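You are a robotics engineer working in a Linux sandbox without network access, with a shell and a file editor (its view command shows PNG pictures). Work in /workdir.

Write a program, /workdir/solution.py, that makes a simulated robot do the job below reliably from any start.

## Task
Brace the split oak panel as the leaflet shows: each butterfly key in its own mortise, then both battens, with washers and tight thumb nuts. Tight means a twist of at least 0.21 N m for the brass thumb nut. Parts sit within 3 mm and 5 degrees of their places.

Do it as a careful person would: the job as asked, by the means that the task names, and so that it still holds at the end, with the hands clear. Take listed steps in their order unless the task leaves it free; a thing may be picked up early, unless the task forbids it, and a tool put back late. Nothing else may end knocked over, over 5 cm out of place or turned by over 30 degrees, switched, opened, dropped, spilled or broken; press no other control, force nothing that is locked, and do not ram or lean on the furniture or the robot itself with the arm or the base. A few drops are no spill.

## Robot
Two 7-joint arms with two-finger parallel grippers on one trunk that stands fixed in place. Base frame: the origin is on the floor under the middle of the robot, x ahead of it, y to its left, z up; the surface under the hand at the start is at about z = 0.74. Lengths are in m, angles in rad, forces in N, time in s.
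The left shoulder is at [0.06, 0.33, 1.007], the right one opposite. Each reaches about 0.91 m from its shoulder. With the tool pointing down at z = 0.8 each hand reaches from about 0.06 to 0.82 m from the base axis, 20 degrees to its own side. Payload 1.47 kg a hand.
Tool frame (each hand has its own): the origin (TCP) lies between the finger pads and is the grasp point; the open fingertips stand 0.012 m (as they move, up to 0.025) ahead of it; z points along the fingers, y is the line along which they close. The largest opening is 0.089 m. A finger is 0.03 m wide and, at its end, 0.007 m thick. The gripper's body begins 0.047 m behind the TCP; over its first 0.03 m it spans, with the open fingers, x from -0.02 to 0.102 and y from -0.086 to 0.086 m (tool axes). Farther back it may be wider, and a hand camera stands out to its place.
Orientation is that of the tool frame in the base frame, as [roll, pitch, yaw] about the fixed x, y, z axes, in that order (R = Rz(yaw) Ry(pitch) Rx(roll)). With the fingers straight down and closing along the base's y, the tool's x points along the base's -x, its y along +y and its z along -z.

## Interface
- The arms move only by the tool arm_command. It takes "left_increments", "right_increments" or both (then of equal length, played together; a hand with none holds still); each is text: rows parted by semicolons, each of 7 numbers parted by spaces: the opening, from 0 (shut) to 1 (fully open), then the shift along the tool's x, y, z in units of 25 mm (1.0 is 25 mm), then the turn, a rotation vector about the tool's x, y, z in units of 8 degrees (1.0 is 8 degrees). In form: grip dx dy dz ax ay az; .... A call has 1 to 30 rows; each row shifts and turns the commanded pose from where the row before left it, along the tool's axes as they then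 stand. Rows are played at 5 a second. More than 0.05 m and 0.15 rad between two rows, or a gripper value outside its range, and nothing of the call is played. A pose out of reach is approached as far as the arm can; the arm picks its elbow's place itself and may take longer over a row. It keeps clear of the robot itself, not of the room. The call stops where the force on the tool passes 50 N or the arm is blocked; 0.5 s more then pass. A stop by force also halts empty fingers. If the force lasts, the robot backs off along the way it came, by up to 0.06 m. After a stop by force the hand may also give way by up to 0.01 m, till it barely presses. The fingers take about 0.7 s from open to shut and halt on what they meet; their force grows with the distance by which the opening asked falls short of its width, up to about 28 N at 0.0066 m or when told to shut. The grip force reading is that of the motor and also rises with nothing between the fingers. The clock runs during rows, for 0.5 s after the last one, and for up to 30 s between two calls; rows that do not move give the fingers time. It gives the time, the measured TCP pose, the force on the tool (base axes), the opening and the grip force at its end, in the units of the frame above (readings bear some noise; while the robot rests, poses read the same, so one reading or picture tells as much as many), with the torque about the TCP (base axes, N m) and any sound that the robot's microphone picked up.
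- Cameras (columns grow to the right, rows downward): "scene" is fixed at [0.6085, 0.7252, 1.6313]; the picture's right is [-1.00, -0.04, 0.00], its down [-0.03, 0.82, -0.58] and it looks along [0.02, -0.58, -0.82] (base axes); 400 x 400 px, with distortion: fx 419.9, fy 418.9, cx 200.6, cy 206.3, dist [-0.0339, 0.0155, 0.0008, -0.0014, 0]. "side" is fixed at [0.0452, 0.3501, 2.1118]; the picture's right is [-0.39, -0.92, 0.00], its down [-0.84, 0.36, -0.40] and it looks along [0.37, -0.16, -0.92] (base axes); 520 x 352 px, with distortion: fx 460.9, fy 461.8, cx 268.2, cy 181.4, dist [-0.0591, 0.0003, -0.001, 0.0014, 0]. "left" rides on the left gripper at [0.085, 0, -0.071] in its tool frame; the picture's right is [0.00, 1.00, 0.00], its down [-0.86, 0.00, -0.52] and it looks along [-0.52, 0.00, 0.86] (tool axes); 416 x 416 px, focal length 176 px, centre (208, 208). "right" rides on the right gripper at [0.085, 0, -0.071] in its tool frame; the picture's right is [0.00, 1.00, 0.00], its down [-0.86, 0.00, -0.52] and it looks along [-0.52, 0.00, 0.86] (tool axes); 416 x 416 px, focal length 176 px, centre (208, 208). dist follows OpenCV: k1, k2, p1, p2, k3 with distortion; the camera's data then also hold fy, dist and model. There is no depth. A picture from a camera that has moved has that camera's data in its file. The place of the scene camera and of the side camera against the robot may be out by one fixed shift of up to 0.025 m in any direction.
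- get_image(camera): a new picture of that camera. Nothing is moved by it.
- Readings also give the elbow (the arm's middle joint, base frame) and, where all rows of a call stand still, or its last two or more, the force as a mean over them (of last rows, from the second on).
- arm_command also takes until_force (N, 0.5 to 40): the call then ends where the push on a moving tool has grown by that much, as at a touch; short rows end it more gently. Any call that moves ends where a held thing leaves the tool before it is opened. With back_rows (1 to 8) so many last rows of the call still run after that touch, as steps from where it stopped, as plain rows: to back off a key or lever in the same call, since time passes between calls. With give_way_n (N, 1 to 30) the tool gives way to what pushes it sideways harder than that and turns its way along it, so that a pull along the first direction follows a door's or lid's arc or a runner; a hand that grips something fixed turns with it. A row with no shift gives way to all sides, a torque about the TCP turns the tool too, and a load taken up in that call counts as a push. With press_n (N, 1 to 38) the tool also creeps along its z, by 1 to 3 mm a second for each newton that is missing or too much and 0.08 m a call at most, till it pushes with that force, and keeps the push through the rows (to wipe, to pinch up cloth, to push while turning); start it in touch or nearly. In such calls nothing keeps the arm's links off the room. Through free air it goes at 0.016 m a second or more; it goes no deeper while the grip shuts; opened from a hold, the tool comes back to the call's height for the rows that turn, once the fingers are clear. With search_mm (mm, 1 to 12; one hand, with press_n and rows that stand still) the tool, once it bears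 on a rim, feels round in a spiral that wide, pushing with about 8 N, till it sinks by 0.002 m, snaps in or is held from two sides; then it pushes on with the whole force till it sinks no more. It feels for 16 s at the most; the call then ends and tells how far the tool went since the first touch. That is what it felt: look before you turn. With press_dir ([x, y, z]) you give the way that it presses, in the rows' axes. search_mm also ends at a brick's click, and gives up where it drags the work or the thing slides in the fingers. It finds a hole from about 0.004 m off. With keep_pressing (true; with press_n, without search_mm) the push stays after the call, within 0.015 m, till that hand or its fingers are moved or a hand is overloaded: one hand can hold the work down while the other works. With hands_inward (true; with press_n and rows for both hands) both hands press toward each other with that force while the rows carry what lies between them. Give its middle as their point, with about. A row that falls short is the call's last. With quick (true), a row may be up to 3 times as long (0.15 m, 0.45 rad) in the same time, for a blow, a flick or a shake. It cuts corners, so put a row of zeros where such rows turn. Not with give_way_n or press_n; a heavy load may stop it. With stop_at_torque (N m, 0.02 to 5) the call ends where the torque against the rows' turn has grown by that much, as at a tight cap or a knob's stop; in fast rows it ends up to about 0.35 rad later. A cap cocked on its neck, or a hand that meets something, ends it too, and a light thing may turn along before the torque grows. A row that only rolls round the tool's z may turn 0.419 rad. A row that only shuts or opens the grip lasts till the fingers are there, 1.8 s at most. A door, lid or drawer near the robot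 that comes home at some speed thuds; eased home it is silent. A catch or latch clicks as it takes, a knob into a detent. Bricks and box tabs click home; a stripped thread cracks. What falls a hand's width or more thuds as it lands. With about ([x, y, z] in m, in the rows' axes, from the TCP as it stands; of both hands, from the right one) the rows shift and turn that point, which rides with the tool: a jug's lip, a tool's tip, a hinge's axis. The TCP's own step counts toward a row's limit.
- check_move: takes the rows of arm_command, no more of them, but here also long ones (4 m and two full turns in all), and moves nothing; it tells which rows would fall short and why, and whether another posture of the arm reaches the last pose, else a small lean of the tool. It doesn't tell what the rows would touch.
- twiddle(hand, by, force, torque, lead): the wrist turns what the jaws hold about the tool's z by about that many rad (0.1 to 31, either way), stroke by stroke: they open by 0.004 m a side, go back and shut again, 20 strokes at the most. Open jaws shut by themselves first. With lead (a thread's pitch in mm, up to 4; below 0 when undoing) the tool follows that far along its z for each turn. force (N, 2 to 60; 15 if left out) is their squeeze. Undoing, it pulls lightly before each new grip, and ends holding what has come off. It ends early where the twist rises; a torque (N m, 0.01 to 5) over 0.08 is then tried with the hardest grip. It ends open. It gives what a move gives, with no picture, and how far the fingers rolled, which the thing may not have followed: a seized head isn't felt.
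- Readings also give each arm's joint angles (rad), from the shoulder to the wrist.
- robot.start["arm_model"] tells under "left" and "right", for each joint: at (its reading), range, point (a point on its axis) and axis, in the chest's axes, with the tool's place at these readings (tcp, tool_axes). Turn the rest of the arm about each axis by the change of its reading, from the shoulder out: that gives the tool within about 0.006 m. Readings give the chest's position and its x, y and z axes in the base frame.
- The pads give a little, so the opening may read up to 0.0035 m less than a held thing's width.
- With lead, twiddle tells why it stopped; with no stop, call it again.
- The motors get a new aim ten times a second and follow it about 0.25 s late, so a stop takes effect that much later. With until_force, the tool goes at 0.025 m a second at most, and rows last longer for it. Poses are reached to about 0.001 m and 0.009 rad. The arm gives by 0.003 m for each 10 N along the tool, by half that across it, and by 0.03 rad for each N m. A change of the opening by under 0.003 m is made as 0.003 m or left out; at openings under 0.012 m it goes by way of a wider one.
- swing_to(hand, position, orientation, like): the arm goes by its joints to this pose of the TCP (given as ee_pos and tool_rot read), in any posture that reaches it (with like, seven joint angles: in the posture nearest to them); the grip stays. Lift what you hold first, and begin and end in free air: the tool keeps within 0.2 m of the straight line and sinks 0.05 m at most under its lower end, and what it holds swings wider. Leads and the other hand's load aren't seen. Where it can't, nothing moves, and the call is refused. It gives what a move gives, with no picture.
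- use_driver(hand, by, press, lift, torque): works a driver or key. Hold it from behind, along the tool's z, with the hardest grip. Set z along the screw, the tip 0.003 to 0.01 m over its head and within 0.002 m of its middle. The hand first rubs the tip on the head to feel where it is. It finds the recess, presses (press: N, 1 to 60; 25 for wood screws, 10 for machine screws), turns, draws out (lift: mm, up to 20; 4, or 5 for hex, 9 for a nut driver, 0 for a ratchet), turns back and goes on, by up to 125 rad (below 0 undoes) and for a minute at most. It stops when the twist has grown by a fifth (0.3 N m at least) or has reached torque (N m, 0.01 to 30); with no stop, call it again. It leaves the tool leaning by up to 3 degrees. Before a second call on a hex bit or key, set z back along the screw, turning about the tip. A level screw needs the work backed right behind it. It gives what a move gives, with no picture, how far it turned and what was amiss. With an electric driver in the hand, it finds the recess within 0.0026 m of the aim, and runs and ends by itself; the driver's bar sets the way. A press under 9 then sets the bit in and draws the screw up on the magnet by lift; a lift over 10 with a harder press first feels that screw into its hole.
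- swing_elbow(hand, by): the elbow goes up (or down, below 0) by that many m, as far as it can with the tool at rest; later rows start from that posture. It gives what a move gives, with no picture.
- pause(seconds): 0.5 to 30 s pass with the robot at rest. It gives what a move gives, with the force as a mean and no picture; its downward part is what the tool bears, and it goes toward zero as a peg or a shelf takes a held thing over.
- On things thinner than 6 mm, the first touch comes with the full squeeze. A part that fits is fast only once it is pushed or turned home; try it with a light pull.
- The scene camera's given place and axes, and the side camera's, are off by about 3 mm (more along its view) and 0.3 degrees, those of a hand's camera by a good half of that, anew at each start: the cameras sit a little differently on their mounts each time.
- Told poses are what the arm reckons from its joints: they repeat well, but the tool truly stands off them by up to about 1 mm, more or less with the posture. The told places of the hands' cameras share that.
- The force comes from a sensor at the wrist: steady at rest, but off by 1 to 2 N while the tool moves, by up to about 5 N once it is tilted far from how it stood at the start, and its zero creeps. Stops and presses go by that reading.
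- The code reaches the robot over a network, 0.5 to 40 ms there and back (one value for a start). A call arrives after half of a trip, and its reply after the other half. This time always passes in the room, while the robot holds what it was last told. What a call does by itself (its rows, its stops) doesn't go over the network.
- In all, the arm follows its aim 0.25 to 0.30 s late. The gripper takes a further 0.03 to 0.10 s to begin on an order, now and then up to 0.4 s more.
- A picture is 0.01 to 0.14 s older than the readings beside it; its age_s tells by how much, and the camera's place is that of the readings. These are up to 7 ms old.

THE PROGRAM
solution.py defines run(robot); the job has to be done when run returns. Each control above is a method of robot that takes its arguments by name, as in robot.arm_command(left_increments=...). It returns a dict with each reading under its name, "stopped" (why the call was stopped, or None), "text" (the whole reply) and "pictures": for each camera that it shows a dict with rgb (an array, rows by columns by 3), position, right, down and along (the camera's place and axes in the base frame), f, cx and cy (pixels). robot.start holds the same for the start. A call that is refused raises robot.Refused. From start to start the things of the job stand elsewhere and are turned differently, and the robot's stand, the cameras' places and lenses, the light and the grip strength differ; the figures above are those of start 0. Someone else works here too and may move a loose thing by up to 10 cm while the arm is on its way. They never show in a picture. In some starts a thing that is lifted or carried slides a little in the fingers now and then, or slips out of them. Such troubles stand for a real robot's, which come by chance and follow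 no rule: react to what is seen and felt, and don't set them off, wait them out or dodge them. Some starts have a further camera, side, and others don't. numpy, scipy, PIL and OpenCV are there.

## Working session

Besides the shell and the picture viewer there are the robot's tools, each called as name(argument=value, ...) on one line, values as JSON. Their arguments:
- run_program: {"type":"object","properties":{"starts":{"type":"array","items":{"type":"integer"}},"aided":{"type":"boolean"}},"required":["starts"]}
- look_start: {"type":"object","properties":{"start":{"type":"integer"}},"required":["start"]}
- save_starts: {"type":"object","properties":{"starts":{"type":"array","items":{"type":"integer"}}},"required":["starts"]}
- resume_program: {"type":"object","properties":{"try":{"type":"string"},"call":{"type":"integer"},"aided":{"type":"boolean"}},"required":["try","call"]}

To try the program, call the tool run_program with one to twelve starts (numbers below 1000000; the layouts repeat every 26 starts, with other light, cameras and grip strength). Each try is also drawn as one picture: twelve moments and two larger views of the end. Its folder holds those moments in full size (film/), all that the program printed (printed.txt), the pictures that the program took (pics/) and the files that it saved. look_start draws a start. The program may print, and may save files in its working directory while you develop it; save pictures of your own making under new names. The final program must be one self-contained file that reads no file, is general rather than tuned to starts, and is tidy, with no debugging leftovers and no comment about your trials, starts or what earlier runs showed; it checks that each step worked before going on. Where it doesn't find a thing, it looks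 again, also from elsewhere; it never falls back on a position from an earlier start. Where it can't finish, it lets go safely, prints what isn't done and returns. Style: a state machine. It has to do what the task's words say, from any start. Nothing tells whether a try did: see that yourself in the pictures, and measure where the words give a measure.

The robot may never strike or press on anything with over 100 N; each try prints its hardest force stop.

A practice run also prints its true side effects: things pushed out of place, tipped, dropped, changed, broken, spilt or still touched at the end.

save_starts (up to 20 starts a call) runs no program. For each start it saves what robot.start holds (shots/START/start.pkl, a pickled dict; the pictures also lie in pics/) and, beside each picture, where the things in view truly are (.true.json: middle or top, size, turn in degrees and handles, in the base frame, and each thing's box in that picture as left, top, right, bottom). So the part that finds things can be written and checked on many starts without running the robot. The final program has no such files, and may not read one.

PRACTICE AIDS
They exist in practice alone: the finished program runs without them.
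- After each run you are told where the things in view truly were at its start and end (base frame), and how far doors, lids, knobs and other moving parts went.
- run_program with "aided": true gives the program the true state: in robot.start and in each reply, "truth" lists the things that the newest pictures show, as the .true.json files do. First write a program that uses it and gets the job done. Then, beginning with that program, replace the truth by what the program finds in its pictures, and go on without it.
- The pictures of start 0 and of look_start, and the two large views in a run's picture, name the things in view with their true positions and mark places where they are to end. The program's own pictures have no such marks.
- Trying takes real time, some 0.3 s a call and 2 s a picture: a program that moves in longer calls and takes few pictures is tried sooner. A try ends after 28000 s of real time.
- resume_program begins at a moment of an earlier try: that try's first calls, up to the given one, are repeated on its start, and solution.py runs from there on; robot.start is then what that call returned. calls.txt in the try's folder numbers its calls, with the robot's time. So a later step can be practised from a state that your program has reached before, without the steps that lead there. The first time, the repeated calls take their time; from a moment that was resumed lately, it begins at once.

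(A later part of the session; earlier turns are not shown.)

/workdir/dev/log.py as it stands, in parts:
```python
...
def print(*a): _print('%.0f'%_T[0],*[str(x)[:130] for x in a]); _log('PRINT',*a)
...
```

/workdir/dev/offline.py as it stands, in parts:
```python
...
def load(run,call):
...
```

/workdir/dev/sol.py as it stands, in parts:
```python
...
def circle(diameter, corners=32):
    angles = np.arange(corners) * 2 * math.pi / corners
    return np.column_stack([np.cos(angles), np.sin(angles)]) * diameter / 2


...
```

run_program(starts=[176,177,178,179,180,181,182,183,184,185,186,187], aided=false)

```text
start 176: the program ran to its end; ended at 1112 s after 709 calls; force stops 0; side effects: none; picture: runs/039_start176/film.png
truly, at the start (base frame, m): small butterfly key middle [0.388, 0.001, 0.751], turned -25.0 degrees; large butterfly key middle [0.406, 0.212, 0.751], turned 26.0 degrees; medium butterfly key middle [0.696, 0.472, 0.751], turned -45.0 degrees; extra large butterfly key middle [0.375, 0.119, 0.751], turned 36.0 degrees; pale batten middle [0.567, 0.353, 0.749], turned -89.0 degrees; pale batten middle [0.536, -0.108, 0.749], turned -88.0 degrees; thick white washer middle [0.724, 0.277, 0.744], turned 171.0 degrees; thick white washer middle [0.717, 0.342, 0.744], turned 13.0 degrees; thick white washer middle [0.707, -0.098, 0.744], turned -31.0 degrees; thick white washer middle [0.741, -0.018, 0.744], turned 95.0 degrees; brass thumb nut middle [0.637, 0.442, 0.748], turned -78.0 degrees; brass thumb nut middle [0.771, 0.466, 0.748], turned -119.0 degrees; brass thumb nut middle [0.638, -0.154, 0.748], turned 175.0 degrees; brass thumb nut middle [0.438, -0.167, 0.748], turned 67.0 degrees; gilt capital middle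 [0.444, -0.288, 0.748], turned -90.0 degrees; gilt capital middle [0.384, -0.288, 0.748], turned -90.0 degrees
truly, at the end (base frame, m): small butterfly key middle [0.564, 0.263, 0.772], turned -90.0 degrees; large butterfly key middle [0.564, 0.153, 0.772], turned -90.0 degrees; medium butterfly key middle [0.564, 0.095, 0.772], turned -90.0 degrees; extra large butterfly key middle [0.565, -0.012, 0.772], turned 90.0 degrees; pale batten middle [0.564, 0.21, 0.779], turned -90.0 degrees; pale batten middle [0.563, 0.04, 0.779], turned -89.0 degrees; thick white washer middle [0.633, 0.21, 0.792], turned -114.0 degrees; thick white washer middle [0.496, 0.209, 0.792], turned -76.0 degrees; thick white washer middle [0.497, 0.04, 0.792], turned 29.0 degrees; thick white washer middle [0.633, 0.04, 0.792], turned -12.0 degrees; brass thumb nut middle [0.632, 0.21, 0.804], turned -100.0 degrees; brass thumb nut middle [0.496, 0.21, 0.804], turned -142.0 degrees; brass thumb nut middle [0.632, 0.04, 0.804], turned 164.0 degrees; brass thumb nut middle [0.496, 0.04, 0.804], turned 92.0 degrees; gilt gable middle [0.349, -0.55, 0.767], turned -90.0 degrees; red column middle [0.414, -0.41, 0.79], turned -90.0 degrees
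pick: the fingers closed to 0 mm, which is not the small key

start 177: the program ran to its end; ended at 1192 s after 740 calls; force stops 0; side effects: none; picture: runs/039_start177/film.png
truly, at the start (base frame, m): small butterfly key middle [0.705, 0.087, 0.751], turned -32.0 degrees; large butterfly key middle [0.44, 0.424, 0.751], turned 120.0 degrees; medium butterfly key middle [0.523, 0.471, 0.751], turned -88.0 degrees; extra large butterfly key middle [0.858, -0.151, 0.751], turned 139.0 degrees; pale batten middle [0.546, 0.347, 0.749], turned -85.0 degrees; pale batten middle [0.577, -0.116, 0.749], turned 86.0 degrees; thick white washer middle [0.72, 0.207, 0.744], turned 177.0 degrees; thick white washer middle [0.696, 0.28, 0.744], turned -166.0 degrees; thick white washer middle [0.703, 0.013, 0.744], turned 162.0 degrees; thick white washer middle [0.79, -0.121, 0.744], turned 4.0 degrees; brass thumb nut middle [0.62, 0.43, 0.748], turned -46.0 degrees; brass thumb nut middle [0.739, 0.394, 0.748], turned 75.0 degrees; brass thumb nut middle [0.714, -0.056, 0.748], turned 11.0 degrees; brass thumb nut middle [0.649, -0.202, 0.748], turned 107.0 degrees; split oak panel middle [0.564, 0.125, 0.776], turned -90.0 degrees; gilt capital middle [0.444, -0.288, 0.748], turned -90.0 degrees
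truly, at the end (base frame, m): small butterfly key middle [0.565, 0.263, 0.772], turned -90.0 degrees; large butterfly key middle [0.565, 0.153, 0.772], turned 90.0 degrees; medium butterfly key middle [0.564, 0.095, 0.772], turned 90.0 degrees; extra large butterfly key middle [0.564, -0.013, 0.772], turned -91.0 degrees; pale batten middle [0.565, 0.21, 0.779], turned -90.0 degrees; pale batten middle [0.565, 0.04, 0.779], turned 89.0 degrees; thick white washer middle [0.497, 0.21, 0.792], turned -108.0 degrees; thick white washer middle [0.497, 0.041, 0.792], turned 60.0 degrees; thick white washer middle [0.632, 0.211, 0.792], turned -13.0 degrees; thick white washer middle [0.633, 0.04, 0.792], turned -132.0 degrees; brass thumb nut middle [0.496, 0.211, 0.804], turned -52.0 degrees; brass thumb nut middle [0.496, 0.041, 0.804], turned -126.0 degrees; brass thumb nut middle [0.632, 0.21, 0.804], turned -87.0 degrees; brass thumb nut middle [0.632, 0.04, 0.804], turned 41.0 degrees; gilt gable middle [0.349, -0.55, 0.767], turned -90.0 degrees; red column middle [0.414, -0.41, 0.79], turned -90.0 degrees

start 178: the program ran to its end; ended at 1183 s after 748 calls; force stops 0; side effects: none; picture: runs/039_start178/film.png
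truly, at the start (base frame, m): small butterfly key middle [0.697, -0.169, 0.751], turned 45.0 degrees; large butterfly key middle [0.585, 0.339, 0.751], turned -57.0 degrees; medium butterfly key middle [0.46, 0.366, 0.751], turned 172.0 degrees; extra large butterfly key middle [0.49, -0.143, 0.751], turned -102.0 degrees; pale batten middle [0.339, 0.334, 0.749], turned -1.0 degrees; pale batten middle [0.792, -0.217, 0.749], turned 179.0 degrees; thick white washer middle [0.389, 0.248, 0.744], turned -132.0 degrees; thick white washer middle [0.715, 0.164, 0.744], turned 178.0 degrees; thick white washer middle [0.415, 0.041, 0.744], turned -155.0 degrees; thick white washer middle [0.711, 0.104, 0.744], turned 9.0 degrees; brass thumb nut middle [0.704, 0.441, 0.748], turned 27.0 degrees; brass thumb nut middle [0.668, 0.365, 0.748], turned -70.0 degrees; brass thumb nut middle [0.714, -0.105, 0.748], turned 161.0 degrees; brass thumb nut middle [0.598, -0.121, 0.748], turned 133.0 degrees; split oak panel middle [0.564, 0.125, 0.776], turned -90.0 degrees; gilt capital middle [0.444, -0.288, 0.748], turned -90.0 degrees
truly, at the end (base frame, m): small butterfly key middle [0.564, 0.263, 0.772], turned 90.0 degrees; large butterfly key middle [0.564, 0.153, 0.772], turned -90.0 degrees; medium butterfly key middle [0.564, 0.095, 0.772], turned 90.0 degrees; extra large butterfly key middle [0.564, -0.012, 0.772], turned -90.0 degrees; pale batten middle [0.564, 0.21, 0.779], turned -90.0 degrees; pale batten middle [0.564, 0.041, 0.779], turned -90.0 degrees; thick white washer middle [0.496, 0.041, 0.792], turned -148.0 degrees; thick white washer middle [0.632, 0.04, 0.792], turned -137.0 degrees; thick white washer middle [0.496, 0.21, 0.792], turned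 -78.0 degrees; thick white washer middle [0.632, 0.21, 0.792], turned 129.0 degrees; brass thumb nut middle [0.495, 0.04, 0.804], turned 9.0 degrees; brass thumb nut middle [0.631, 0.04, 0.804], turned -110.0 degrees; brass thumb nut middle [0.631, 0.21, 0.804], turned -166.0 degrees; brass thumb nut middle [0.495, 0.21, 0.804], turned 160.0 degrees; gilt gable middle [0.349, -0.55, 0.767], turned -90.0 degrees; red column middle [0.414, -0.41, 0.79], turned -90.0 degrees
pick: the small key does not lie as it did

start 179: the program ran to its end; ended at 1031 s after 676 calls; force stops 0; side effects: none; picture: runs/039_start179/film.png
truly, at the start (base frame, m): small butterfly key middle [0.601, -0.144, 0.751], turned -166.0 degrees; large butterfly key middle [0.328, 0.381, 0.751], turned 59.0 degrees; medium butterfly key middle [0.588, 0.451, 0.751], turned 65.0 degrees; extra large butterfly key middle [0.377, -0.071, 0.751], turned 113.0 degrees; pale batten middle [0.622, 0.355, 0.749], turned -83.0 degrees; pale batten middle [0.538, -0.085, 0.749], turned -89.0 degrees; thick white washer middle [0.729, 0.064, 0.744], turned -102.0 degrees; thick white washer middle [0.721, 0.125, 0.744], turned 115.0 degrees; thick white washer middle [0.424, 0.101, 0.744], turned -19.0 degrees; thick white washer middle [0.718, 0.211, 0.744], turned 31.0 degrees; brass thumb nut middle [0.777, 0.406, 0.748], turned -100.0 degrees; brass thumb nut middle [0.81, 0.486, 0.748], turned -40.0 degrees; brass thumb nut middle [0.735, -0.17, 0.748], turned -92.0 degrees; brass thumb nut middle [0.73, -0.057, 0.748], turned 122.0 degrees; split oak panel middle [0.564, 0.125, 0.776], turned -90.0 degrees; gilt capital middle [0.384, -0.288, 0.748], turned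 -90.0 degrees
truly, at the end (base frame, m): small butterfly key middle [0.564, 0.264, 0.772], turned 90.0 degrees; large butterfly key middle [0.564, 0.153, 0.772], turned -90.0 degrees; medium butterfly key middle [0.565, 0.095, 0.772], turned -90.0 degrees; extra large butterfly key middle [0.565, -0.012, 0.772], turned 90.0 degrees; pale batten middle [0.565, 0.211, 0.779], turned -90.0 degrees; pale batten middle [0.565, 0.041, 0.779], turned -90.0 degrees; thick white washer middle [0.633, 0.211, 0.792], turned -41.0 degrees; thick white washer middle [0.497, 0.04, 0.792], turned 175.0 degrees; thick white washer middle [0.497, 0.211, 0.792], turned -33.0 degrees; thick white washer middle [0.633, 0.04, 0.792], turned 75.0 degrees; brass thumb nut middle [0.632, 0.211, 0.804], turned -130.0 degrees; brass thumb nut middle [0.496, 0.211, 0.804], turned -138.0 degrees; brass thumb nut middle [0.496, 0.041, 0.804], turned -65.0 degrees; brass thumb nut middle [0.632, 0.041, 0.804], turned 61.0 degrees; gilt gable middle [0.349, -0.55, 0.767], turned -90.0 degrees; red column middle [0.414, -0.41, 0.79], turned -90.0 degrees

start 180: the program ran to its end; ended at 1318 s after 823 calls; force stops 0; side effects: none; picture: runs/039_start180/film.png
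truly, at the start (base frame, m): small butterfly key middle [0.349, 0.135, 0.751], turned 58.0 degrees; large butterfly key middle [0.667, 0.453, 0.751], turned -89.0 degrees; medium butterfly key middle [0.753, 0.406, 0.751], turned 41.0 degrees; extra large butterfly key middle [0.72, -0.135, 0.751], turned -19.0 degrees; pale batten middle [0.581, 0.354, 0.749], turned -80.0 degrees; pale batten middle [0.41, -0.099, 0.749], turned -1.0 degrees; thick white washer middle [0.725, 0.166, 0.744], turned -24.0 degrees; thick white washer middle [0.72, 0.12, 0.744], turned -159.0 degrees; thick white washer middle [0.803, -0.159, 0.744], turned -124.0 degrees; thick white washer middle [0.493, -0.104, 0.744], turned 100.0 degrees; brass thumb nut middle [0.426, 0.363, 0.748], turned -44.0 degrees; brass thumb nut middle [0.562, 0.456, 0.748], turned -29.0 degrees; brass thumb nut middle [0.359, -0.132, 0.748], turned -47.0 degrees; brass thumb nut middle [0.482, -0.151, 0.748], turned 17.0 degrees; gilt capital middle [0.444, -0.288, 0.748], turned -90.0 degrees; gilt capital middle [0.384, -0.288, 0.748], turned -90.0 degrees
truly, at the end (base frame, m): small butterfly key middle [0.564, 0.263, 0.772], turned -90.0 degrees; large butterfly key middle [0.564, 0.153, 0.772], turned 90.0 degrees; medium butterfly key middle [0.565, 0.095, 0.772], turned 90.0 degrees; extra large butterfly key middle [0.565, -0.013, 0.772], turned -90.0 degrees; pale batten middle [0.565, 0.21, 0.779], turned -90.0 degrees; pale batten middle [0.565, 0.039, 0.779], turned 90.0 degrees; thick white washer middle [0.496, 0.21, 0.792], turned 51.0 degrees; thick white washer middle [0.633, 0.04, 0.792], turned -101.0 degrees; thick white washer middle [0.632, 0.21, 0.792], turned -121.0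 degrees; thick white washer middle [0.497, 0.04, 0.792], turned 85.0 degrees; brass thumb nut middle [0.632, 0.04, 0.804], turned -121.0 degrees; brass thumb nut middle [0.632, 0.21, 0.804], turned -95.0 degrees; brass thumb nut middle [0.496, 0.21, 0.804], turned 80.0 degrees; gilt gable middle [0.349, -0.55, 0.767], turned -90.0 degrees; red column middle [0.414, -0.41, 0.79], turned -90.0 degrees; blue column middle [0.469, -0.41, 0.79], turned -90.0 degrees
fit: the extra large key slipped from the right hand
fit: the small key has shifted in the fingers
fit: the large key slipped from the left hand
fit: the medium key slipped from the left hand
fit: the batten slipped from the left hand

start 181: the program ran to its end; ended at 1289 s after 801 calls; force stops 0; side effects: none; picture: runs/039_start181/film.png
truly, at the start (base frame, m): small butterfly key middle [0.723, -0.025, 0.751], turned 140.0 degrees; large butterfly key middle [0.35, 0.302, 0.751], turned -66.0 degrees; medium butterfly key middle [0.477, 0.317, 0.751], turned -179.0 degrees; extra large butterfly key middle [0.449, -0.294, 0.751], turned -61.0 degrees; pale batten middle [0.64, 0.249, 0.749], turned 86.0 degrees; pale batten middle [0.435, -0.207, 0.749], turned -93.0 degrees; thick white washer middle [0.733, 0.093, 0.744], turned 28.0 degrees; thick white washer middle [0.805, 0.323, 0.744], turned -24.0 degrees; thick white washer middle [0.652, -0.205, 0.744], turned 39.0 degrees; thick white washer middle [0.69, -0.269, 0.744], turned -83.0 degrees; brass thumb nut middle [0.662, 0.366, 0.748], turned 80.0 degrees; brass thumb nut middle [0.72, 0.156, 0.748], turned -6.0 degrees; brass thumb nut middle [0.749, -0.265, 0.748], turned -40.0 degrees; brass thumb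 nut middle [0.373, -0.295, 0.748], turned 61.0 degrees; split oak panel middle [0.564, 0.025, 0.776], turned -90.0 degrees; gilt capital middle [0.384, -0.388, 0.748], turned -90.0 degrees
truly, at the end (base frame, m): small butterfly key middle [0.564, 0.162, 0.772], turned 90.0 degrees; large butterfly key middle [0.563, 0.052, 0.772], turned -90.0 degrees; medium butterfly key middle [0.564, -0.006, 0.772], turned 90.0 degrees; extra large butterfly key middle [0.564, -0.113, 0.772], turned 90.0 degrees; pale batten middle [0.563, 0.11, 0.779], turned 90.0 degrees; pale batten middle [0.564, -0.061, 0.779], turned -90.0 degrees; thick white washer middle [0.632, 0.109, 0.792], turned 162.0 degrees; thick white washer middle [0.632, -0.06, 0.792], turned -162.0 degrees; thick white washer middle [0.496, -0.06, 0.792], turned 54.0 degrees; thick white washer middle [0.496, 0.11, 0.792], turned -37.0 degrees; brass thumb nut middle [0.495, 0.11, 0.804], turned 45.0 degrees; brass thumb nut middle [0.495, -0.06, 0.804], turned -11.0 degrees; brass thumb nut middle [0.631, -0.06, 0.804], turned 29.0 degrees; brass thumb nut middle [0.631, 0.11, 0.804], turned 130.0 degrees; red column middle [0.414, -0.51, 0.79], turned -90.0 degrees; blue column middle [0.469, -0.51, 0.79], turned -90.0 degrees
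fit: the batten slipped from the right hand
fit: the batten slipped from the right hand

start 182: the program ran to its end; ended at 1253 s after 759 calls; force stops 0; side effects: none; picture: runs/039_start182/film.png
truly, at the start (base frame, m): small butterfly key middle [0.676, -0.121, 0.751], turned 33.0 degrees; large butterfly key middle [0.588, 0.475, 0.751], turned 106.0 degrees; medium butterfly key middle [0.717, 0.44, 0.751], turned -26.0 degrees; extra large butterfly key middle [0.366, -0.073, 0.751], turned -153.0 degrees; pale batten middle [0.453, 0.373, 0.749], turned 107.0 degrees; pale batten middle [0.439, 0.124, 0.749], turned -165.0 degrees; thick white washer middle [0.809, 0.462, 0.744], turned -173.0 degrees; thick white washer middle [0.764, 0.164, 0.744], turned -23.0 degrees; thick white washer middle [0.615, -0.175, 0.744], turned 152.0 degrees; thick white washer middle [0.446, -0.086, 0.744], turned -118.0 degrees; brass thumb nut middle [0.661, 0.475, 0.748], turned -14.0 degrees; brass thumb nut middle [0.63, 0.405, 0.748], turned -35.0 degrees; brass thumb nut middle [0.548, -0.091, 0.748], turned -169.0 degrees; brass thumb nut middle [0.748, -0.2, 0.748], turned -20.0 degrees; split oak panel middle [0.614, 0.125, 0.776], turned -90.0 degrees; gilt capital middle [0.434, -0.288, 0.748], turned -90.0 degrees
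truly, at the end (base frame, m): small butterfly key middle [0.614, 0.263, 0.772], turned -90.0 degrees; large butterfly key middle [0.614, 0.152, 0.772], turned 90.0 degrees; medium butterfly key middle [0.614, 0.095, 0.772], turned -90.0 degrees; extra large butterfly key middle [0.614, -0.013, 0.772], turned -90.0 degrees; pale batten middle [0.614, 0.039, 0.779], turned 90.0 degrees; pale batten middle [0.614, 0.21, 0.779], turned -90.0 degrees; thick white washer middle [0.682, 0.04, 0.792], turned 68.0 degrees; thick white washer middle [0.682, 0.21, 0.792], turned -122.0 degrees; thick white washer middle [0.546, 0.04, 0.792], turned 153.0 degrees; thick white washer middle [0.546, 0.21, 0.792], turned -89.0 degrees; brass thumb nut middle [0.545, 0.21, 0.804], turned -38.0 degrees; brass thumb nut middle [0.546, 0.04, 0.804], turned -126.0 degrees; brass thumb nut middle [0.681, 0.21, 0.804], turned -172.0 degrees; brass thumb nut middle [0.682, 0.04, 0.804], turned -114.0 degrees; gilt gable middle [0.399, -0.55, 0.767], turned -90.0 degrees; red column middle [0.464, -0.41, 0.79], turned -90.0 degrees
pick: the washer does not lie as it did

start 183: the program ran to its end; ended at 1140 s after 729 calls; force stops 0; side effects: none; picture: runs/039_start183/film.png
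truly, at the start (base frame, m): small butterfly key middle [0.384, -0.067, 0.751], turned 62.0 degrees; large butterfly key middle [0.427, 0.324, 0.751], turned -101.0 degrees; medium butterfly key middle [0.597, 0.37, 0.751], turned -133.0 degrees; extra large butterfly key middle [0.719, -0.054, 0.751], turned 84.0 degrees; pale batten middle [0.589, 0.298, 0.749], turned -81.0 degrees; pale batten middle [0.581, -0.167, 0.749], turned 107.0 degrees; thick white washer middle [0.72, 0.071, 0.744], turned -73.0 degrees; thick white washer middle [0.705, 0.391, 0.744], turned 178.0 degrees; thick white washer middle [0.71, 0.028, 0.744], turned -4.0 degrees; thick white washer middle [0.704, -0.241, 0.744], turned 100.0 degrees; brass thumb nut middle [0.419, 0.43, 0.748], turned -98.0 degrees; brass thumb nut middle [0.726, 0.318, 0.748], turned 92.0 degrees; brass thumb nut middle [0.777, -0.193, 0.748], turned 111.0 degrees; brass thumb nut middle [0.399, -0.201, 0.748], turned 109.0 degrees; split oak panel middle [0.564, 0.075, 0.776], turned -90.0 degrees; gilt capital middle [0.444, -0.338, 0.748], turned -90.0 degrees
truly, at the end (base frame, m): small butterfly key middle [0.563, 0.213, 0.772], turned 90.0 degrees; large butterfly key middle [0.564, 0.103, 0.772], turned 90.0 degrees; medium butterfly key middle [0.563, 0.045, 0.772], turned 90.0 degrees; extra large butterfly key middle [0.563, -0.062, 0.772], turned 90.0 degrees; pale batten middle [0.564, 0.16, 0.779], turned -90.0 degrees; pale batten middle [0.564, -0.009, 0.779], turned 90.0 degrees; thick white washer middle [0.632, 0.16, 0.792], turned -3.0 degrees; thick white washer middle [0.631, -0.01, 0.792], turned 133.0 degrees; thick white washer middle [0.496, -0.01, 0.792], turned 41.0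 degrees; thick white washer middle [0.496, 0.161, 0.792], turned 55.0 degrees; brass thumb nut middle [0.631, 0.161, 0.804], turned -156.0 degrees; brass thumb nut middle [0.495, 0.161, 0.804], turned 72.0 degrees; brass thumb nut middle [0.631, -0.009, 0.804], turned -153.0 degrees; brass thumb nut middle [0.495, -0.009, 0.804], turned 59.0 degrees; red column middle [0.414, -0.46, 0.79], turned -90.0 degrees; blue column middle [0.469, -0.46, 0.79], turned -90.0 degrees
pick: the batten does not lie as it did
fit: the thumb nut slipped from the left hand

start 184: the program ran to its end; ended at 1157 s after 702 calls; force stops 0; side effects: none; picture: runs/039_start184/film.png
truly, at the start (base frame, m): small butterfly key middle [0.644, -0.117, 0.751], turned -114.0 degrees; large butterfly key middle [0.603, 0.437, 0.751], turned 97.0 degrees; medium butterfly key middle [0.375, 0.35, 0.751], turned 51.0 degrees; extra large butterfly key middle [0.513, -0.173, 0.751], turned -109.0 degrees; pale batten middle [0.566, 0.37, 0.749], turned -87.0 degrees; pale batten middle [0.714, 0.149, 0.749], turned 15.0 degrees; thick white washer middle [0.404, 0.081, 0.744], turned 173.0 degrees; thick white washer middle [0.424, 0.463, 0.744], turned -80.0 degrees; thick white washer middle [0.741, -0.181, 0.744], turned -46.0 degrees; thick white washer middle [0.702, -0.1, 0.744], turned -36.0 degrees; brass thumb nut middle [0.701, 0.334, 0.748], turned -85.0 degrees; brass thumb nut middle [0.789, 0.373, 0.748], turned 8.0 degrees; brass thumb nut middle [0.716, -0.022, 0.748], turned 28.0 degrees; brass thumb nut middle [0.502, -0.11, 0.748], turned -70.0 degrees; gilt capital middle [0.444, -0.288, 0.748], turned -90.0 degrees; gilt capital middle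 [0.384, -0.288, 0.748], turned -90.0 degrees
truly, at the end (base frame, m): small butterfly key middle [0.565, 0.262, 0.772], turned 90.0 degrees; large butterfly key middle [0.564, 0.153, 0.772], turned -91.0 degrees; medium butterfly key middle [0.564, 0.095, 0.772], turned -90.0 degrees; extra large butterfly key middle [0.564, -0.013, 0.772], turned -90.0 degrees; pale batten middle [0.565, 0.21, 0.779], turned -91.0 degrees; pale batten middle [0.565, 0.039, 0.779], turned 90.0 degrees; thick white washer middle [0.496, 0.04, 0.792], turned -173.0 degrees; thick white washer middle [0.497, 0.21, 0.792], turned -110.0 degrees; thick white washer middle [0.633, 0.209, 0.792], turned -37.0 degrees; thick white washer middle [0.632, 0.04, 0.792], turned 14.0 degrees; brass thumb nut middle [0.496, 0.21, 0.804], turned -165.0 degrees; brass thumb nut middle [0.632, 0.209, 0.804], turned 158.0 degrees; brass thumb nut middle [0.632, 0.039, 0.804], turned -27.0 degrees; brass thumb nut middle [0.496, 0.04, 0.804], turned -60.0 degrees; gilt gable middle [0.349, -0.55, 0.767], turned -90.0 degrees; red column middle [0.414, -0.41, 0.79], turned -90.0 degrees
pick: the fingers closed to 0 mm, which is not the washer

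start 185: the program ran to its end; ended at 1148 s after 713 calls; force stops 0; side effects: none; picture: runs/039_start185/film.png
truly, at the start (base frame, m): small butterfly key middle [0.692, -0.066, 0.751], turned 58.0 degrees; large butterfly key middle [0.414, 0.369, 0.751], turned -19.0 degrees; medium butterfly key middle [0.6, 0.493, 0.751], turned 137.0 degrees; extra large butterfly key middle [0.501, -0.146, 0.751], turned 80.0 degrees; pale batten middle [0.397, 0.206, 0.749], turned 178.0 degrees; pale batten middle [0.538, -0.066, 0.749], turned -78.0 degrees; thick white washer middle [0.811, 0.494, 0.744], turned -134.0 degrees; thick white washer middle [0.474, 0.441, 0.744], turned -28.0 degrees; thick white washer middle [0.602, -0.136, 0.744], turned -33.0 degrees; thick white washer middle [0.699, -0.005, 0.744], turned 72.0 degrees; brass thumb nut middle [0.527, 0.417, 0.748], turned 75.0 degrees; brass thumb nut middle [0.726, 0.318, 0.748], turned -11.0 degrees; brass thumb nut middle [0.724, 0.121, 0.748], turned 24.0 degrees; brass thumb nut middle [0.809, -0.113, 0.748], turned 25.0 degrees; split oak panel middle [0.564, 0.175, 0.776], turned -90.0 degrees; gilt capital middle [0.384, -0.238, 0.748], turned -90.0 degrees
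truly, at the end (base frame, m): small butterfly key middle [0.565, 0.313, 0.772], turned 90.0 degrees; large butterfly key middle [0.565, 0.202, 0.772], turned -90.0 degrees; medium butterfly key middle [0.565, 0.144, 0.772], turned 90.0 degrees; extra large butterfly key middle [0.565, 0.037, 0.772], turned 90.0 degrees; pale batten middle [0.565, 0.091, 0.779], turned 90.0 degrees; pale batten middle [0.566, 0.259, 0.779], turned -90.0 degrees; thick white washer middle [0.633, 0.26, 0.792], turned 121.0 degrees; thick white washer middle [0.497, 0.089, 0.792], turned -75.0 degrees; thick white washer middle [0.633, 0.09, 0.792], turned -17.0 degrees; thick white washer middle [0.497, 0.26, 0.792], turned 98.0 degrees; brass thumb nut middle [0.496, 0.09, 0.804], turned 10.0 degrees; brass thumb nut middle [0.497, 0.26, 0.804], turned 67.0 degrees; brass thumb nut middle [0.633, 0.26, 0.804], turned 97.0 degrees; brass thumb nut middle [0.632, 0.09, 0.804], turned 11.0 degrees; gilt gable middle [0.349, -0.5, 0.767], turned -90.0 degrees; gilt cornice middle [0.419, -0.56, 0.748], turned -90.0 degrees

start 186: the program ran to its end; ended at 1150 s after 728 calls; force stops 0; side effects: none; picture: runs/039_start186/film.png
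truly, at the start (base frame, m): small butterfly key middle [0.439, -0.216, 0.751], turned 113.0 degrees; large butterfly key middle [0.372, 0.076, 0.751], turned -24.0 degrees; medium butterfly key middle [0.61, 0.321, 0.751], turned 170.0 degrees; extra large butterfly key middle [0.79, -0.265, 0.751], turned -61.0 degrees; pale batten middle [0.537, 0.259, 0.749], turned -91.0 degrees; pale batten middle [0.603, -0.278, 0.749], turned -46.0 degrees; thick white washer middle [0.44, 0.306, 0.744], turned -25.0 degrees; thick white washer middle [0.716, 0.237, 0.744], turned -48.0 degrees; thick white washer middle [0.709, -0.017, 0.744], turned -49.0 degrees; thick white washer middle [0.732, -0.149, 0.744], turned 20.0 degrees; brass thumb nut middle [0.867, 0.281, 0.748], turned 121.0 degrees; brass thumb nut middle [0.72, 0.151, 0.748], turned 58.0 degrees; brass thumb nut middle [0.715, 0.065, 0.748], turned 12.0 degrees; brass thumb nut middle [0.71, -0.282, 0.748], turned 93.0 degrees; split oak panel middle [0.564, 0.025, 0.776], turned -90.0 degrees; gilt capital middle [0.444, -0.388, 0.748], turned -90.0 degrees
truly, at the end (base frame, m): small butterfly key middle [0.564, 0.162, 0.772], turned 90.0 degrees; large butterfly key middle [0.565, 0.053, 0.772], turned -90.0 degrees; medium butterfly key middle [0.564, -0.005, 0.772], turned 90.0 degrees; extra large butterfly key middle [0.565, -0.113, 0.772], turned 90.0 degrees; pale batten middle [0.565, 0.11, 0.779], turned -90.0 degrees; pale batten middle [0.565, -0.06, 0.779], turned -90.0 degrees; thick white washer middle [0.496, -0.061, 0.792], turned -56.0 degrees; thick white washer middle [0.497, 0.11, 0.792], turned -4.0 degrees; thick white washer middle [0.633, 0.11, 0.792], turned -93.0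 degrees; thick white washer middle [0.633, -0.06, 0.792], turned -25.0 degrees; brass thumb nut middle [0.632, -0.06, 0.804], turned -21.0 degrees; brass thumb nut middle [0.632, 0.11, 0.804], turned 129.0 degrees; brass thumb nut middle [0.496, -0.06, 0.804], turned 21.0 degrees; brass thumb nut middle [0.496, 0.11, 0.804], turned 165.0 degrees; red column middle [0.414, -0.51, 0.79], turned -90.0 degrees; blue column middle [0.469, -0.51, 0.79], turned -90.0 degrees
fit: the small key slipped from the left hand

start 187: the program ran to its end; ended at 993 s after 659 calls; force stops 0; side effects: none; picture: runs/039_start187/film.png
truly, at the start (base frame, m): small butterfly key middle [0.332, -0.202, 0.751], turned -93.0 degrees; large butterfly key middle [0.702, 0.29, 0.751], turned 77.0 degrees; medium butterfly key middle [0.698, 0.235, 0.751], turned 82.0 degrees; extra large butterfly key middle [0.496, -0.306, 0.751], turned -25.0 degrees; pale batten middle [0.329, 0.137, 0.749], turned -105.0 degrees; pale batten middle [0.499, -0.224, 0.749], turned -88.0 degrees; thick white washer middle [0.796, 0.306, 0.744], turned 102.0 degrees; thick white washer middle [0.634, 0.37, 0.744], turned -1.0 degrees; thick white washer middle [0.707, 0.008, 0.744], turned 133.0 degrees; thick white washer middle [0.719, -0.1, 0.744], turned 178.0 degrees; brass thumb nut middle [0.719, 0.119, 0.748], turned -92.0 degrees; brass thumb nut middle [0.586, 0.332, 0.748], turned -119.0 degrees; brass thumb nut middle [0.776, -0.272, 0.748], turned 108.0 degrees; brass thumb nut middle [0.711, -0.221, 0.748], turned 37.0 degrees; split oak panel middle [0.564, 0.025, 0.776], turned -90.0 degrees; gilt capital middle [0.384, -0.388, 0.748], turned -90.0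 degrees
truly, at the end (base frame, m): small butterfly key middle [0.565, 0.163, 0.772], turned -90.0 degrees; large butterfly key middle [0.565, 0.053, 0.772], turned -90.0 degrees; medium butterfly key middle [0.565, -0.005, 0.772], turned 90.0 degrees; extra large butterfly key middle [0.564, -0.112, 0.772], turned 90.0 degrees; pale batten middle [0.564, 0.109, 0.779], turned -90.0 degrees; pale batten middle [0.565, -0.06, 0.779], turned -90.0 degrees; thick white washer middle [0.633, -0.06, 0.792], turned 72.0 degrees; thick white washer middle [0.496, -0.06, 0.792], turned -47.0 degrees; thick white washer middle [0.633, 0.11, 0.792], turned -92.0 degrees; thick white washer middle [0.496, 0.111, 0.792], turned 133.0 degrees; brass thumb nut middle [0.496, -0.06, 0.804], turned -96.0 degrees; brass thumb nut middle [0.632, 0.11, 0.804], turned -140.0 degrees; brass thumb nut middle [0.496, 0.11, 0.804], turned 177.0 degrees; brass thumb nut middle [0.632, -0.06, 0.804], turned 103.0 degrees; red column middle [0.414, -0.51, 0.79], turned -90.0 degrees; blue column middle [0.469, -0.51, 0.79], turned -90.0 degrees
```

```bash
cd /workdir && cmp solution.py dev/sol.py && echo "solution.py = clean build" && for d in runs/039_start*; do echo "== $d: $(cat $d/printed.txt | tr '\n' ';') twiddles=$(grep -c twiddle $d/calls.txt)"; done; ls runs/039_start180 runs/039_start180/film; ls runs/039_start180/pics | tail -5
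```

```text
solution.py = clean build
== runs/039_start176: pick: the fingers closed to 0 mm, which is not the small key; twiddles=4
== runs/039_start177:  twiddles=4
== runs/039_start178: pick: the small key does not lie as it did; twiddles=4
== runs/039_start179:  twiddles=4
== runs/039_start180: fit: the extra large key slipped from the right hand;fit: the small key has shifted in the fingers;fit: the large key slipped from the left hand;fit: the medium key slipped from the left hand;fit: the batten slipped from the left hand; twiddles=4
== runs/039_start181: fit: the batten slipped from the right hand;fit: the batten slipped from the right hand; twiddles=4
== runs/039_start182: pick: the washer does not lie as it did; twiddles=4
== runs/039_start183: pick: the batten does not lie as it did;fit: the thumb nut slipped from the left hand; twiddles=4
== runs/039_start184: pick: the fingers closed to 0 mm, which is not the washer; twiddles=4
== runs/039_start185:  twiddles=4
== runs/039_start186: fit: the small key slipped from the left hand; twiddles=4
== runs/039_start187:  twiddles=4
runs/039_start180:
calls.txt
film
film.png
pics
printed.txt
solution.py

runs/039_start180/film:
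00_0s.png
01_37s.png
02_83s.png
03_149s.png
04_217s.png
05_309s.png
06_433s.png
07_594s.png
08_775s.png
09_988s.png
10_1153s.png
11_1318s.png
793_left.png
800_left.json
800_left.png
802_left.json
802_left.png
```

View /workdir/runs/039_start180/film.png

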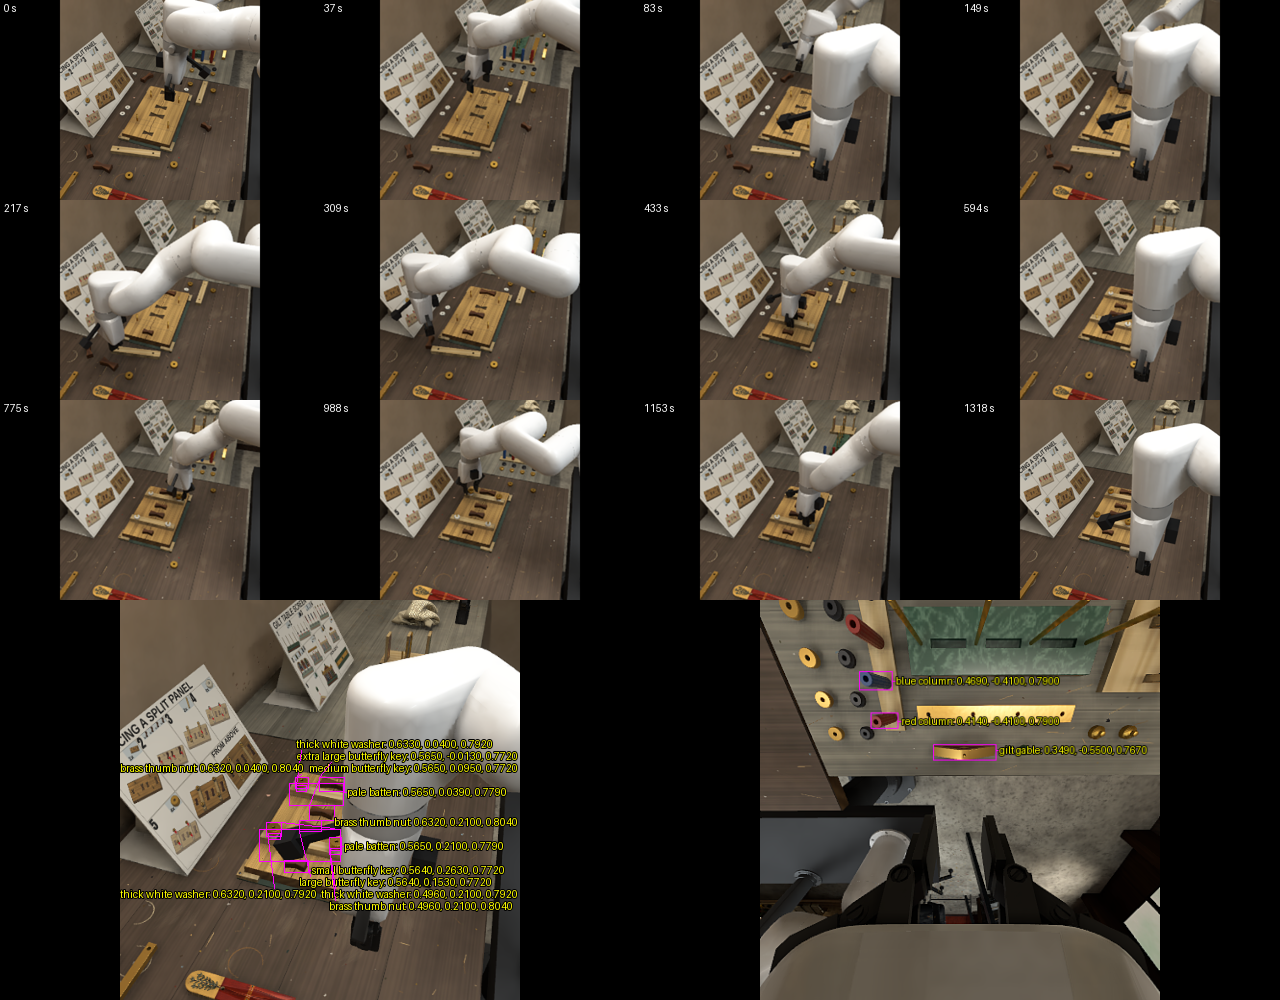

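```bash
cd /workdir && python3 - <<'E'
import glob,cv2,numpy as np
fs=sorted(glob.glob('runs/039_start180/pics/*_left.png'),key=lambda f:int(f.split('/')[-1].split('_')[0]))[-4:]
print(fs)
ims=[cv2.resize(cv2.imread(f),None,fx=1.4,fy=1.4,interpolation=cv2.INTER_CUBIC) for f in fs]
cv2.imwrite('v/end180.png',np.vstack([np.hstack(ims[:2]),np.hstack(ims[2:])]))
ims=[]
for d in sorted(glob.glob('runs/039_start*')):
    f=sorted(glob.glob(d+'/film/*.png'))[-1]; im=cv2.resize(cv2.imread(f),(400,400)); cv2.putText(im,d[-3:],(5,20),0,0.7,(0,255,255),2); ims.append(im)
cv2.imwrite('v/ends039.png',np.vstack([np.hstack(ims[i:i+4]) for i in (0,4,8)]))
E
tail -25 runs/039_start180/calls.txt | cut -c1-100
```

```text
['runs/039_start180/pics/791_left.png', 'runs/039_start180/pics/793_left.png', 'runs/039_start180/pics/800_left.png', 'runs/039_start180/pics/802_left.png']
799 1283.2 s arm_command
800 1285.3 s arm_command
801 1286.2 s arm_command
802 1287.1 s arm_command
803 1288.1 s arm_command
804 1299.7 s twiddle
805 1300.4 s arm_command
806 1301.2 s arm_command
807 1302.1 s arm_command
808 1302.8 s arm_command
809 1303.8 s arm_command
810 1304.5 s arm_command
811 1305.2 s arm_command
812 1306.0 s arm_command
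813 1306.7 s arm_command
814 1307.4 s arm_command
815 1308.2 s arm_command
816 1308.9 s arm_command
817 1309.6 s arm_command
818 1310.6 s arm_command
819 1311.5 s arm_command
820 1312.5 s arm_command
821 1313.5 s arm_command
822 1317.1 s arm_command
823 1318.2 s swing_to
```

View /workdir/v/end180.png

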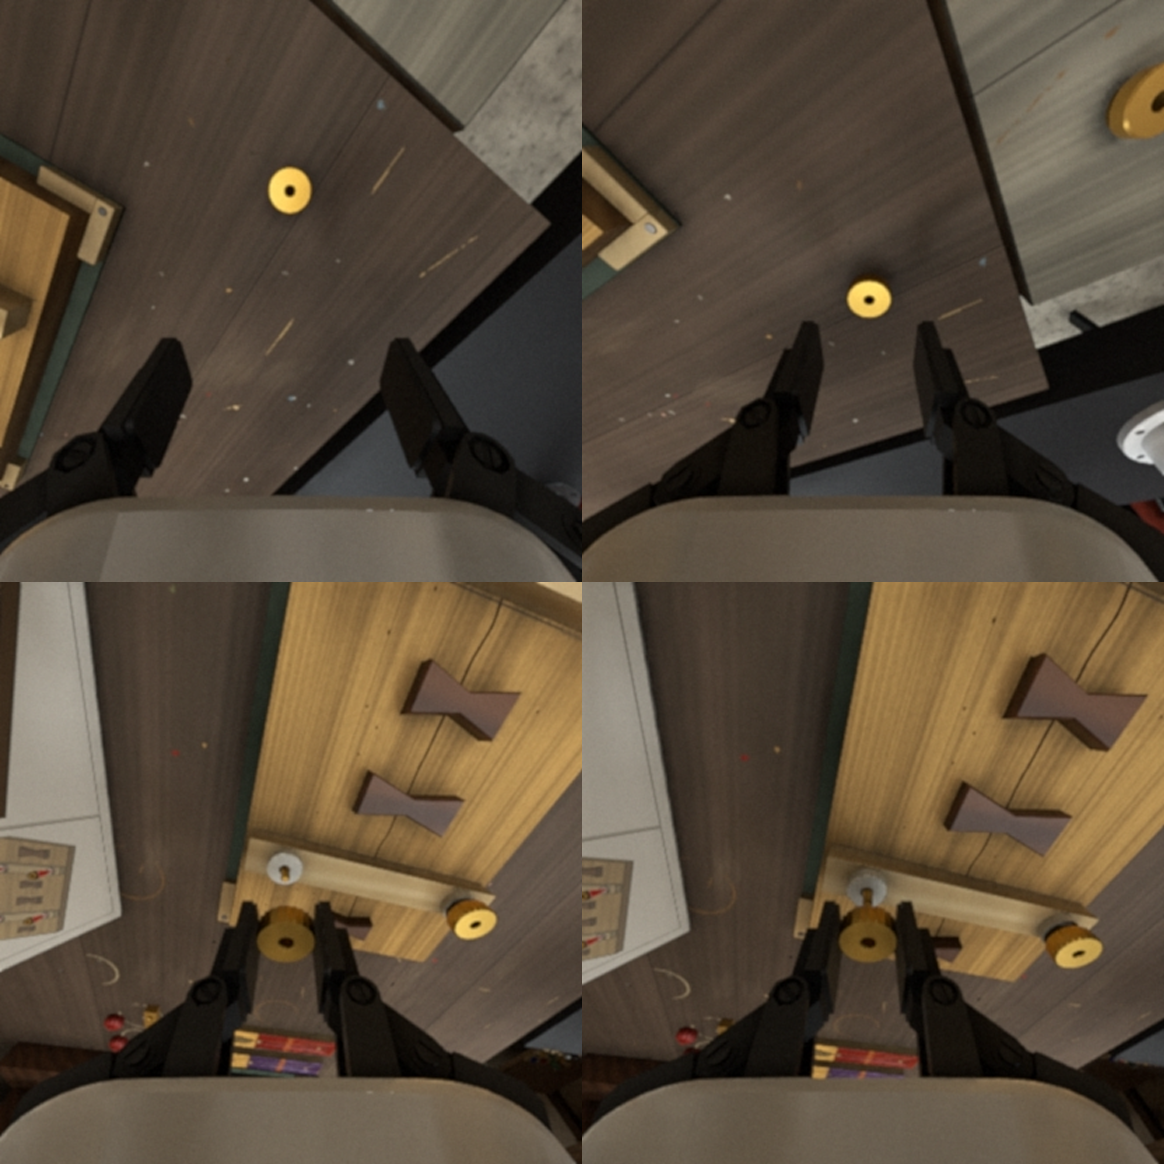

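View /workdir/v/ends039.png

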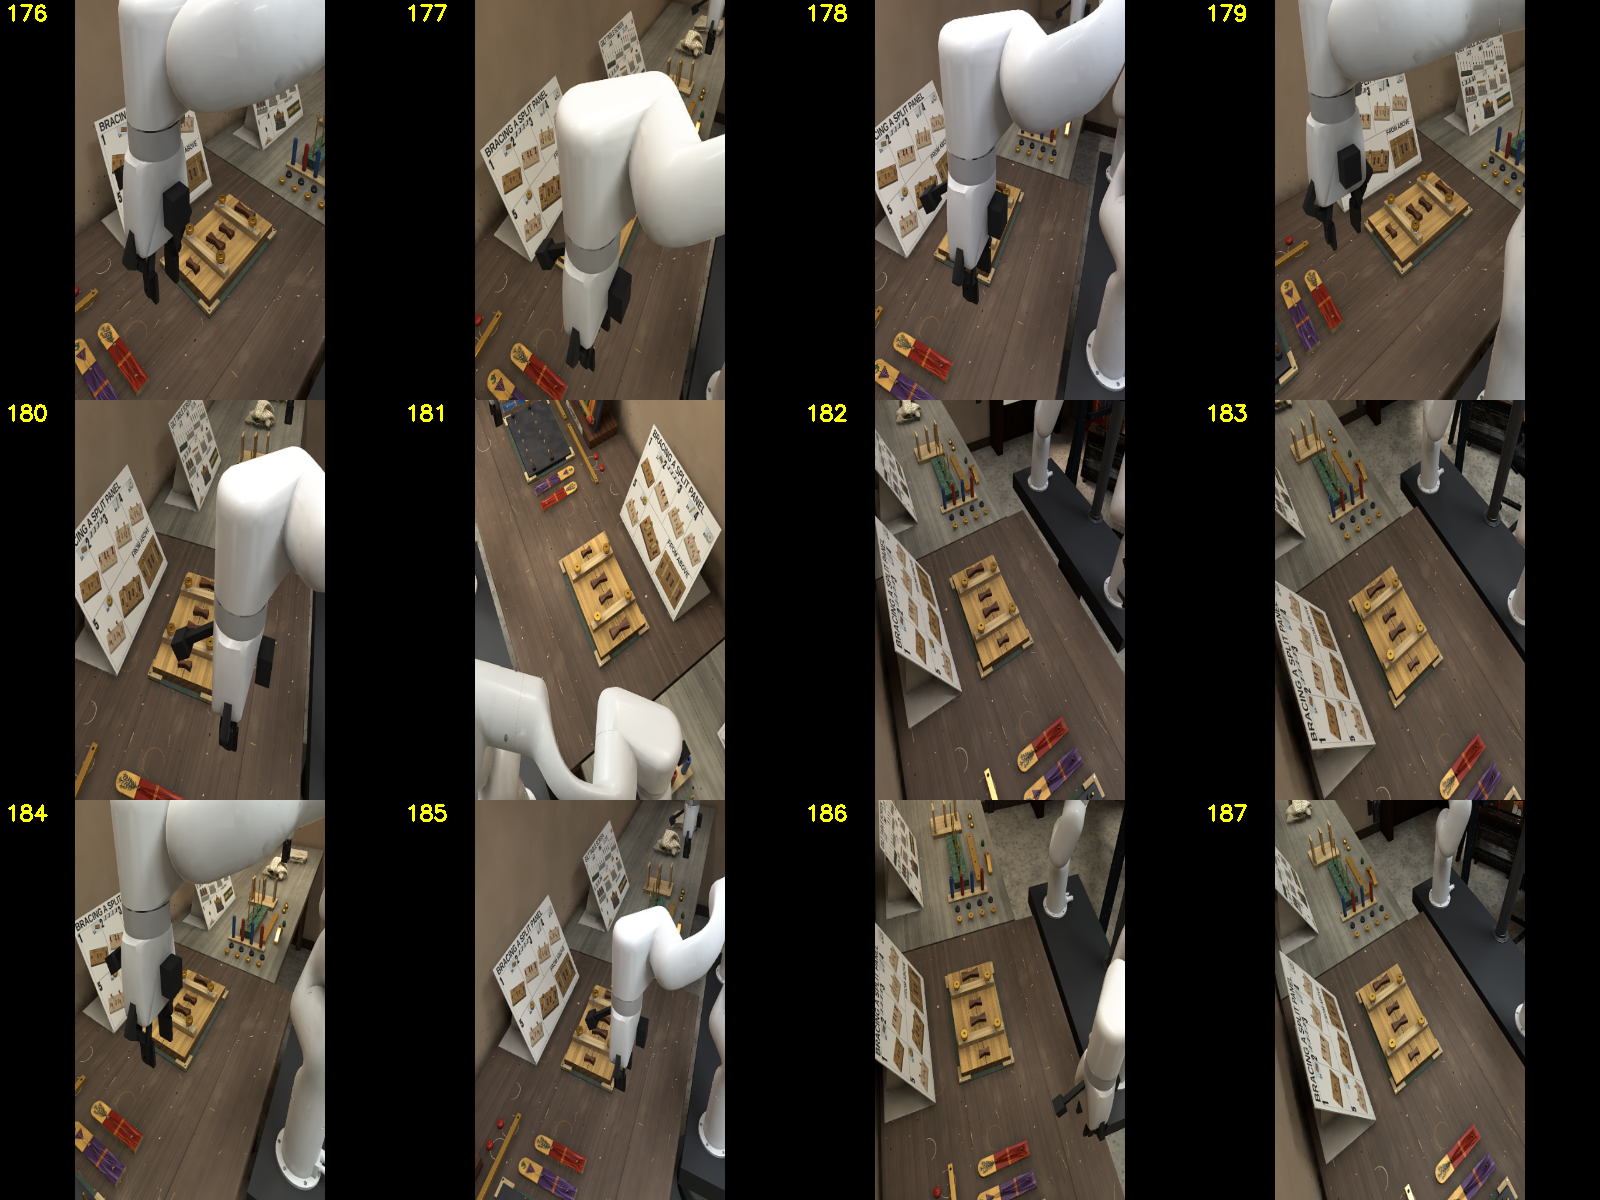

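```bash
cd /workdir && grep twiddle runs/039_start180/calls.txt; python3 - <<'E'
import glob,cv2,json,numpy as np
fs=sorted(glob.glob('runs/039_start180/pics/*.json'),key=lambda f:int(f.split('/')[-1].split('_')[0]))
out=[]
for f in fs[-16:]:
    c=json.load(open(f))
    if 'left' not in f and 'right' not in f: continue
    R=np.array([c['right'],c['down'],c['along']]); 
    def pr(p):
        l=R@(np.array(p)-c['position']); return np.array([c['cx'],c['cy']])+c['f']*l[:2]/l[2],l[2]
    (u,v),d=pr([0.496,0.04,0.812])
    if d>0 and 10<u<406 and 10<v<335:
        im=cv2.resize(cv2.imread(f[:-5]+'.png'),None,fx=1.5,fy=1.5,interpolation=cv2.INTER_CUBIC)
        cv2.circle(im,(int(u*1.5),int(v*1.5)),42,(255,0,255),1); cv2.putText(im,f.split('/')[-1],(5,20),0,0.7,(0,255,255),2); out.append(im); print(f,u,v,d)
cv2.imwrite('v/hid180.png',np.hstack(out[-2:]))
E
```

```text
526 838.1 s twiddle
615 988.0 s twiddle
716 1148.2 s twiddle
804 1299.7 s twiddle
runs/039_start180/pics/509_left.json 210.86899639873124 214.7626392037056 0.15555350999999992
runs/039_start180/pics/511_left.json 209.06916476028385 231.38964720547608 0.13624842999999995
runs/039_start180/pics/604_left.json 318.65094649414084 268.25651920562876 0.18837992999999997
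runs/039_start180/pics/606_left.json 330.4608049425418 284.45847271189984 0.17021686999999996
runs/039_start180/pics/696_left.json 48.04347228877984 321.3454522510874 0.14953617999999994
runs/039_start180/pics/704_left.json 400.0377934990564 216.40203183478388 0.15523899999999993
```

View /workdir/v/hid180.png

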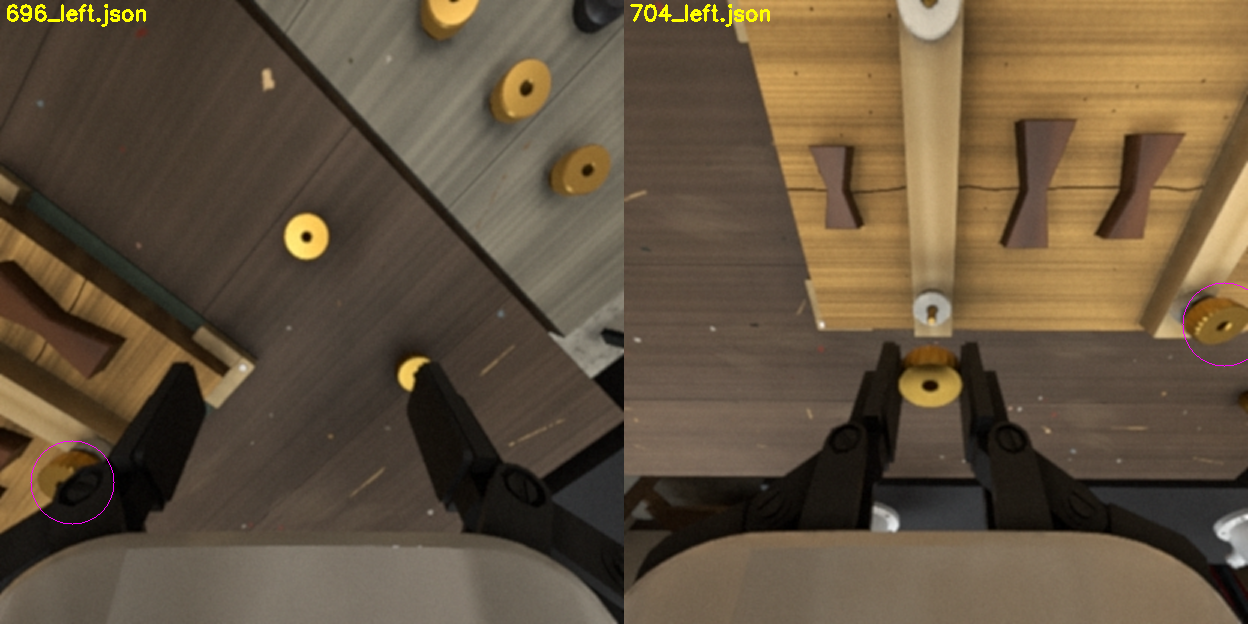

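```bash
cd /workdir && for d in runs/039_start*; do cmp solution.py $d/solution.py || echo DIFF $d; done; echo checked; grep -l "not done" runs/039_start*/printed.txt | wc -l; cat runs/039_start*/printed.txt | grep -c slipped
```

```text
checked
0
8
```

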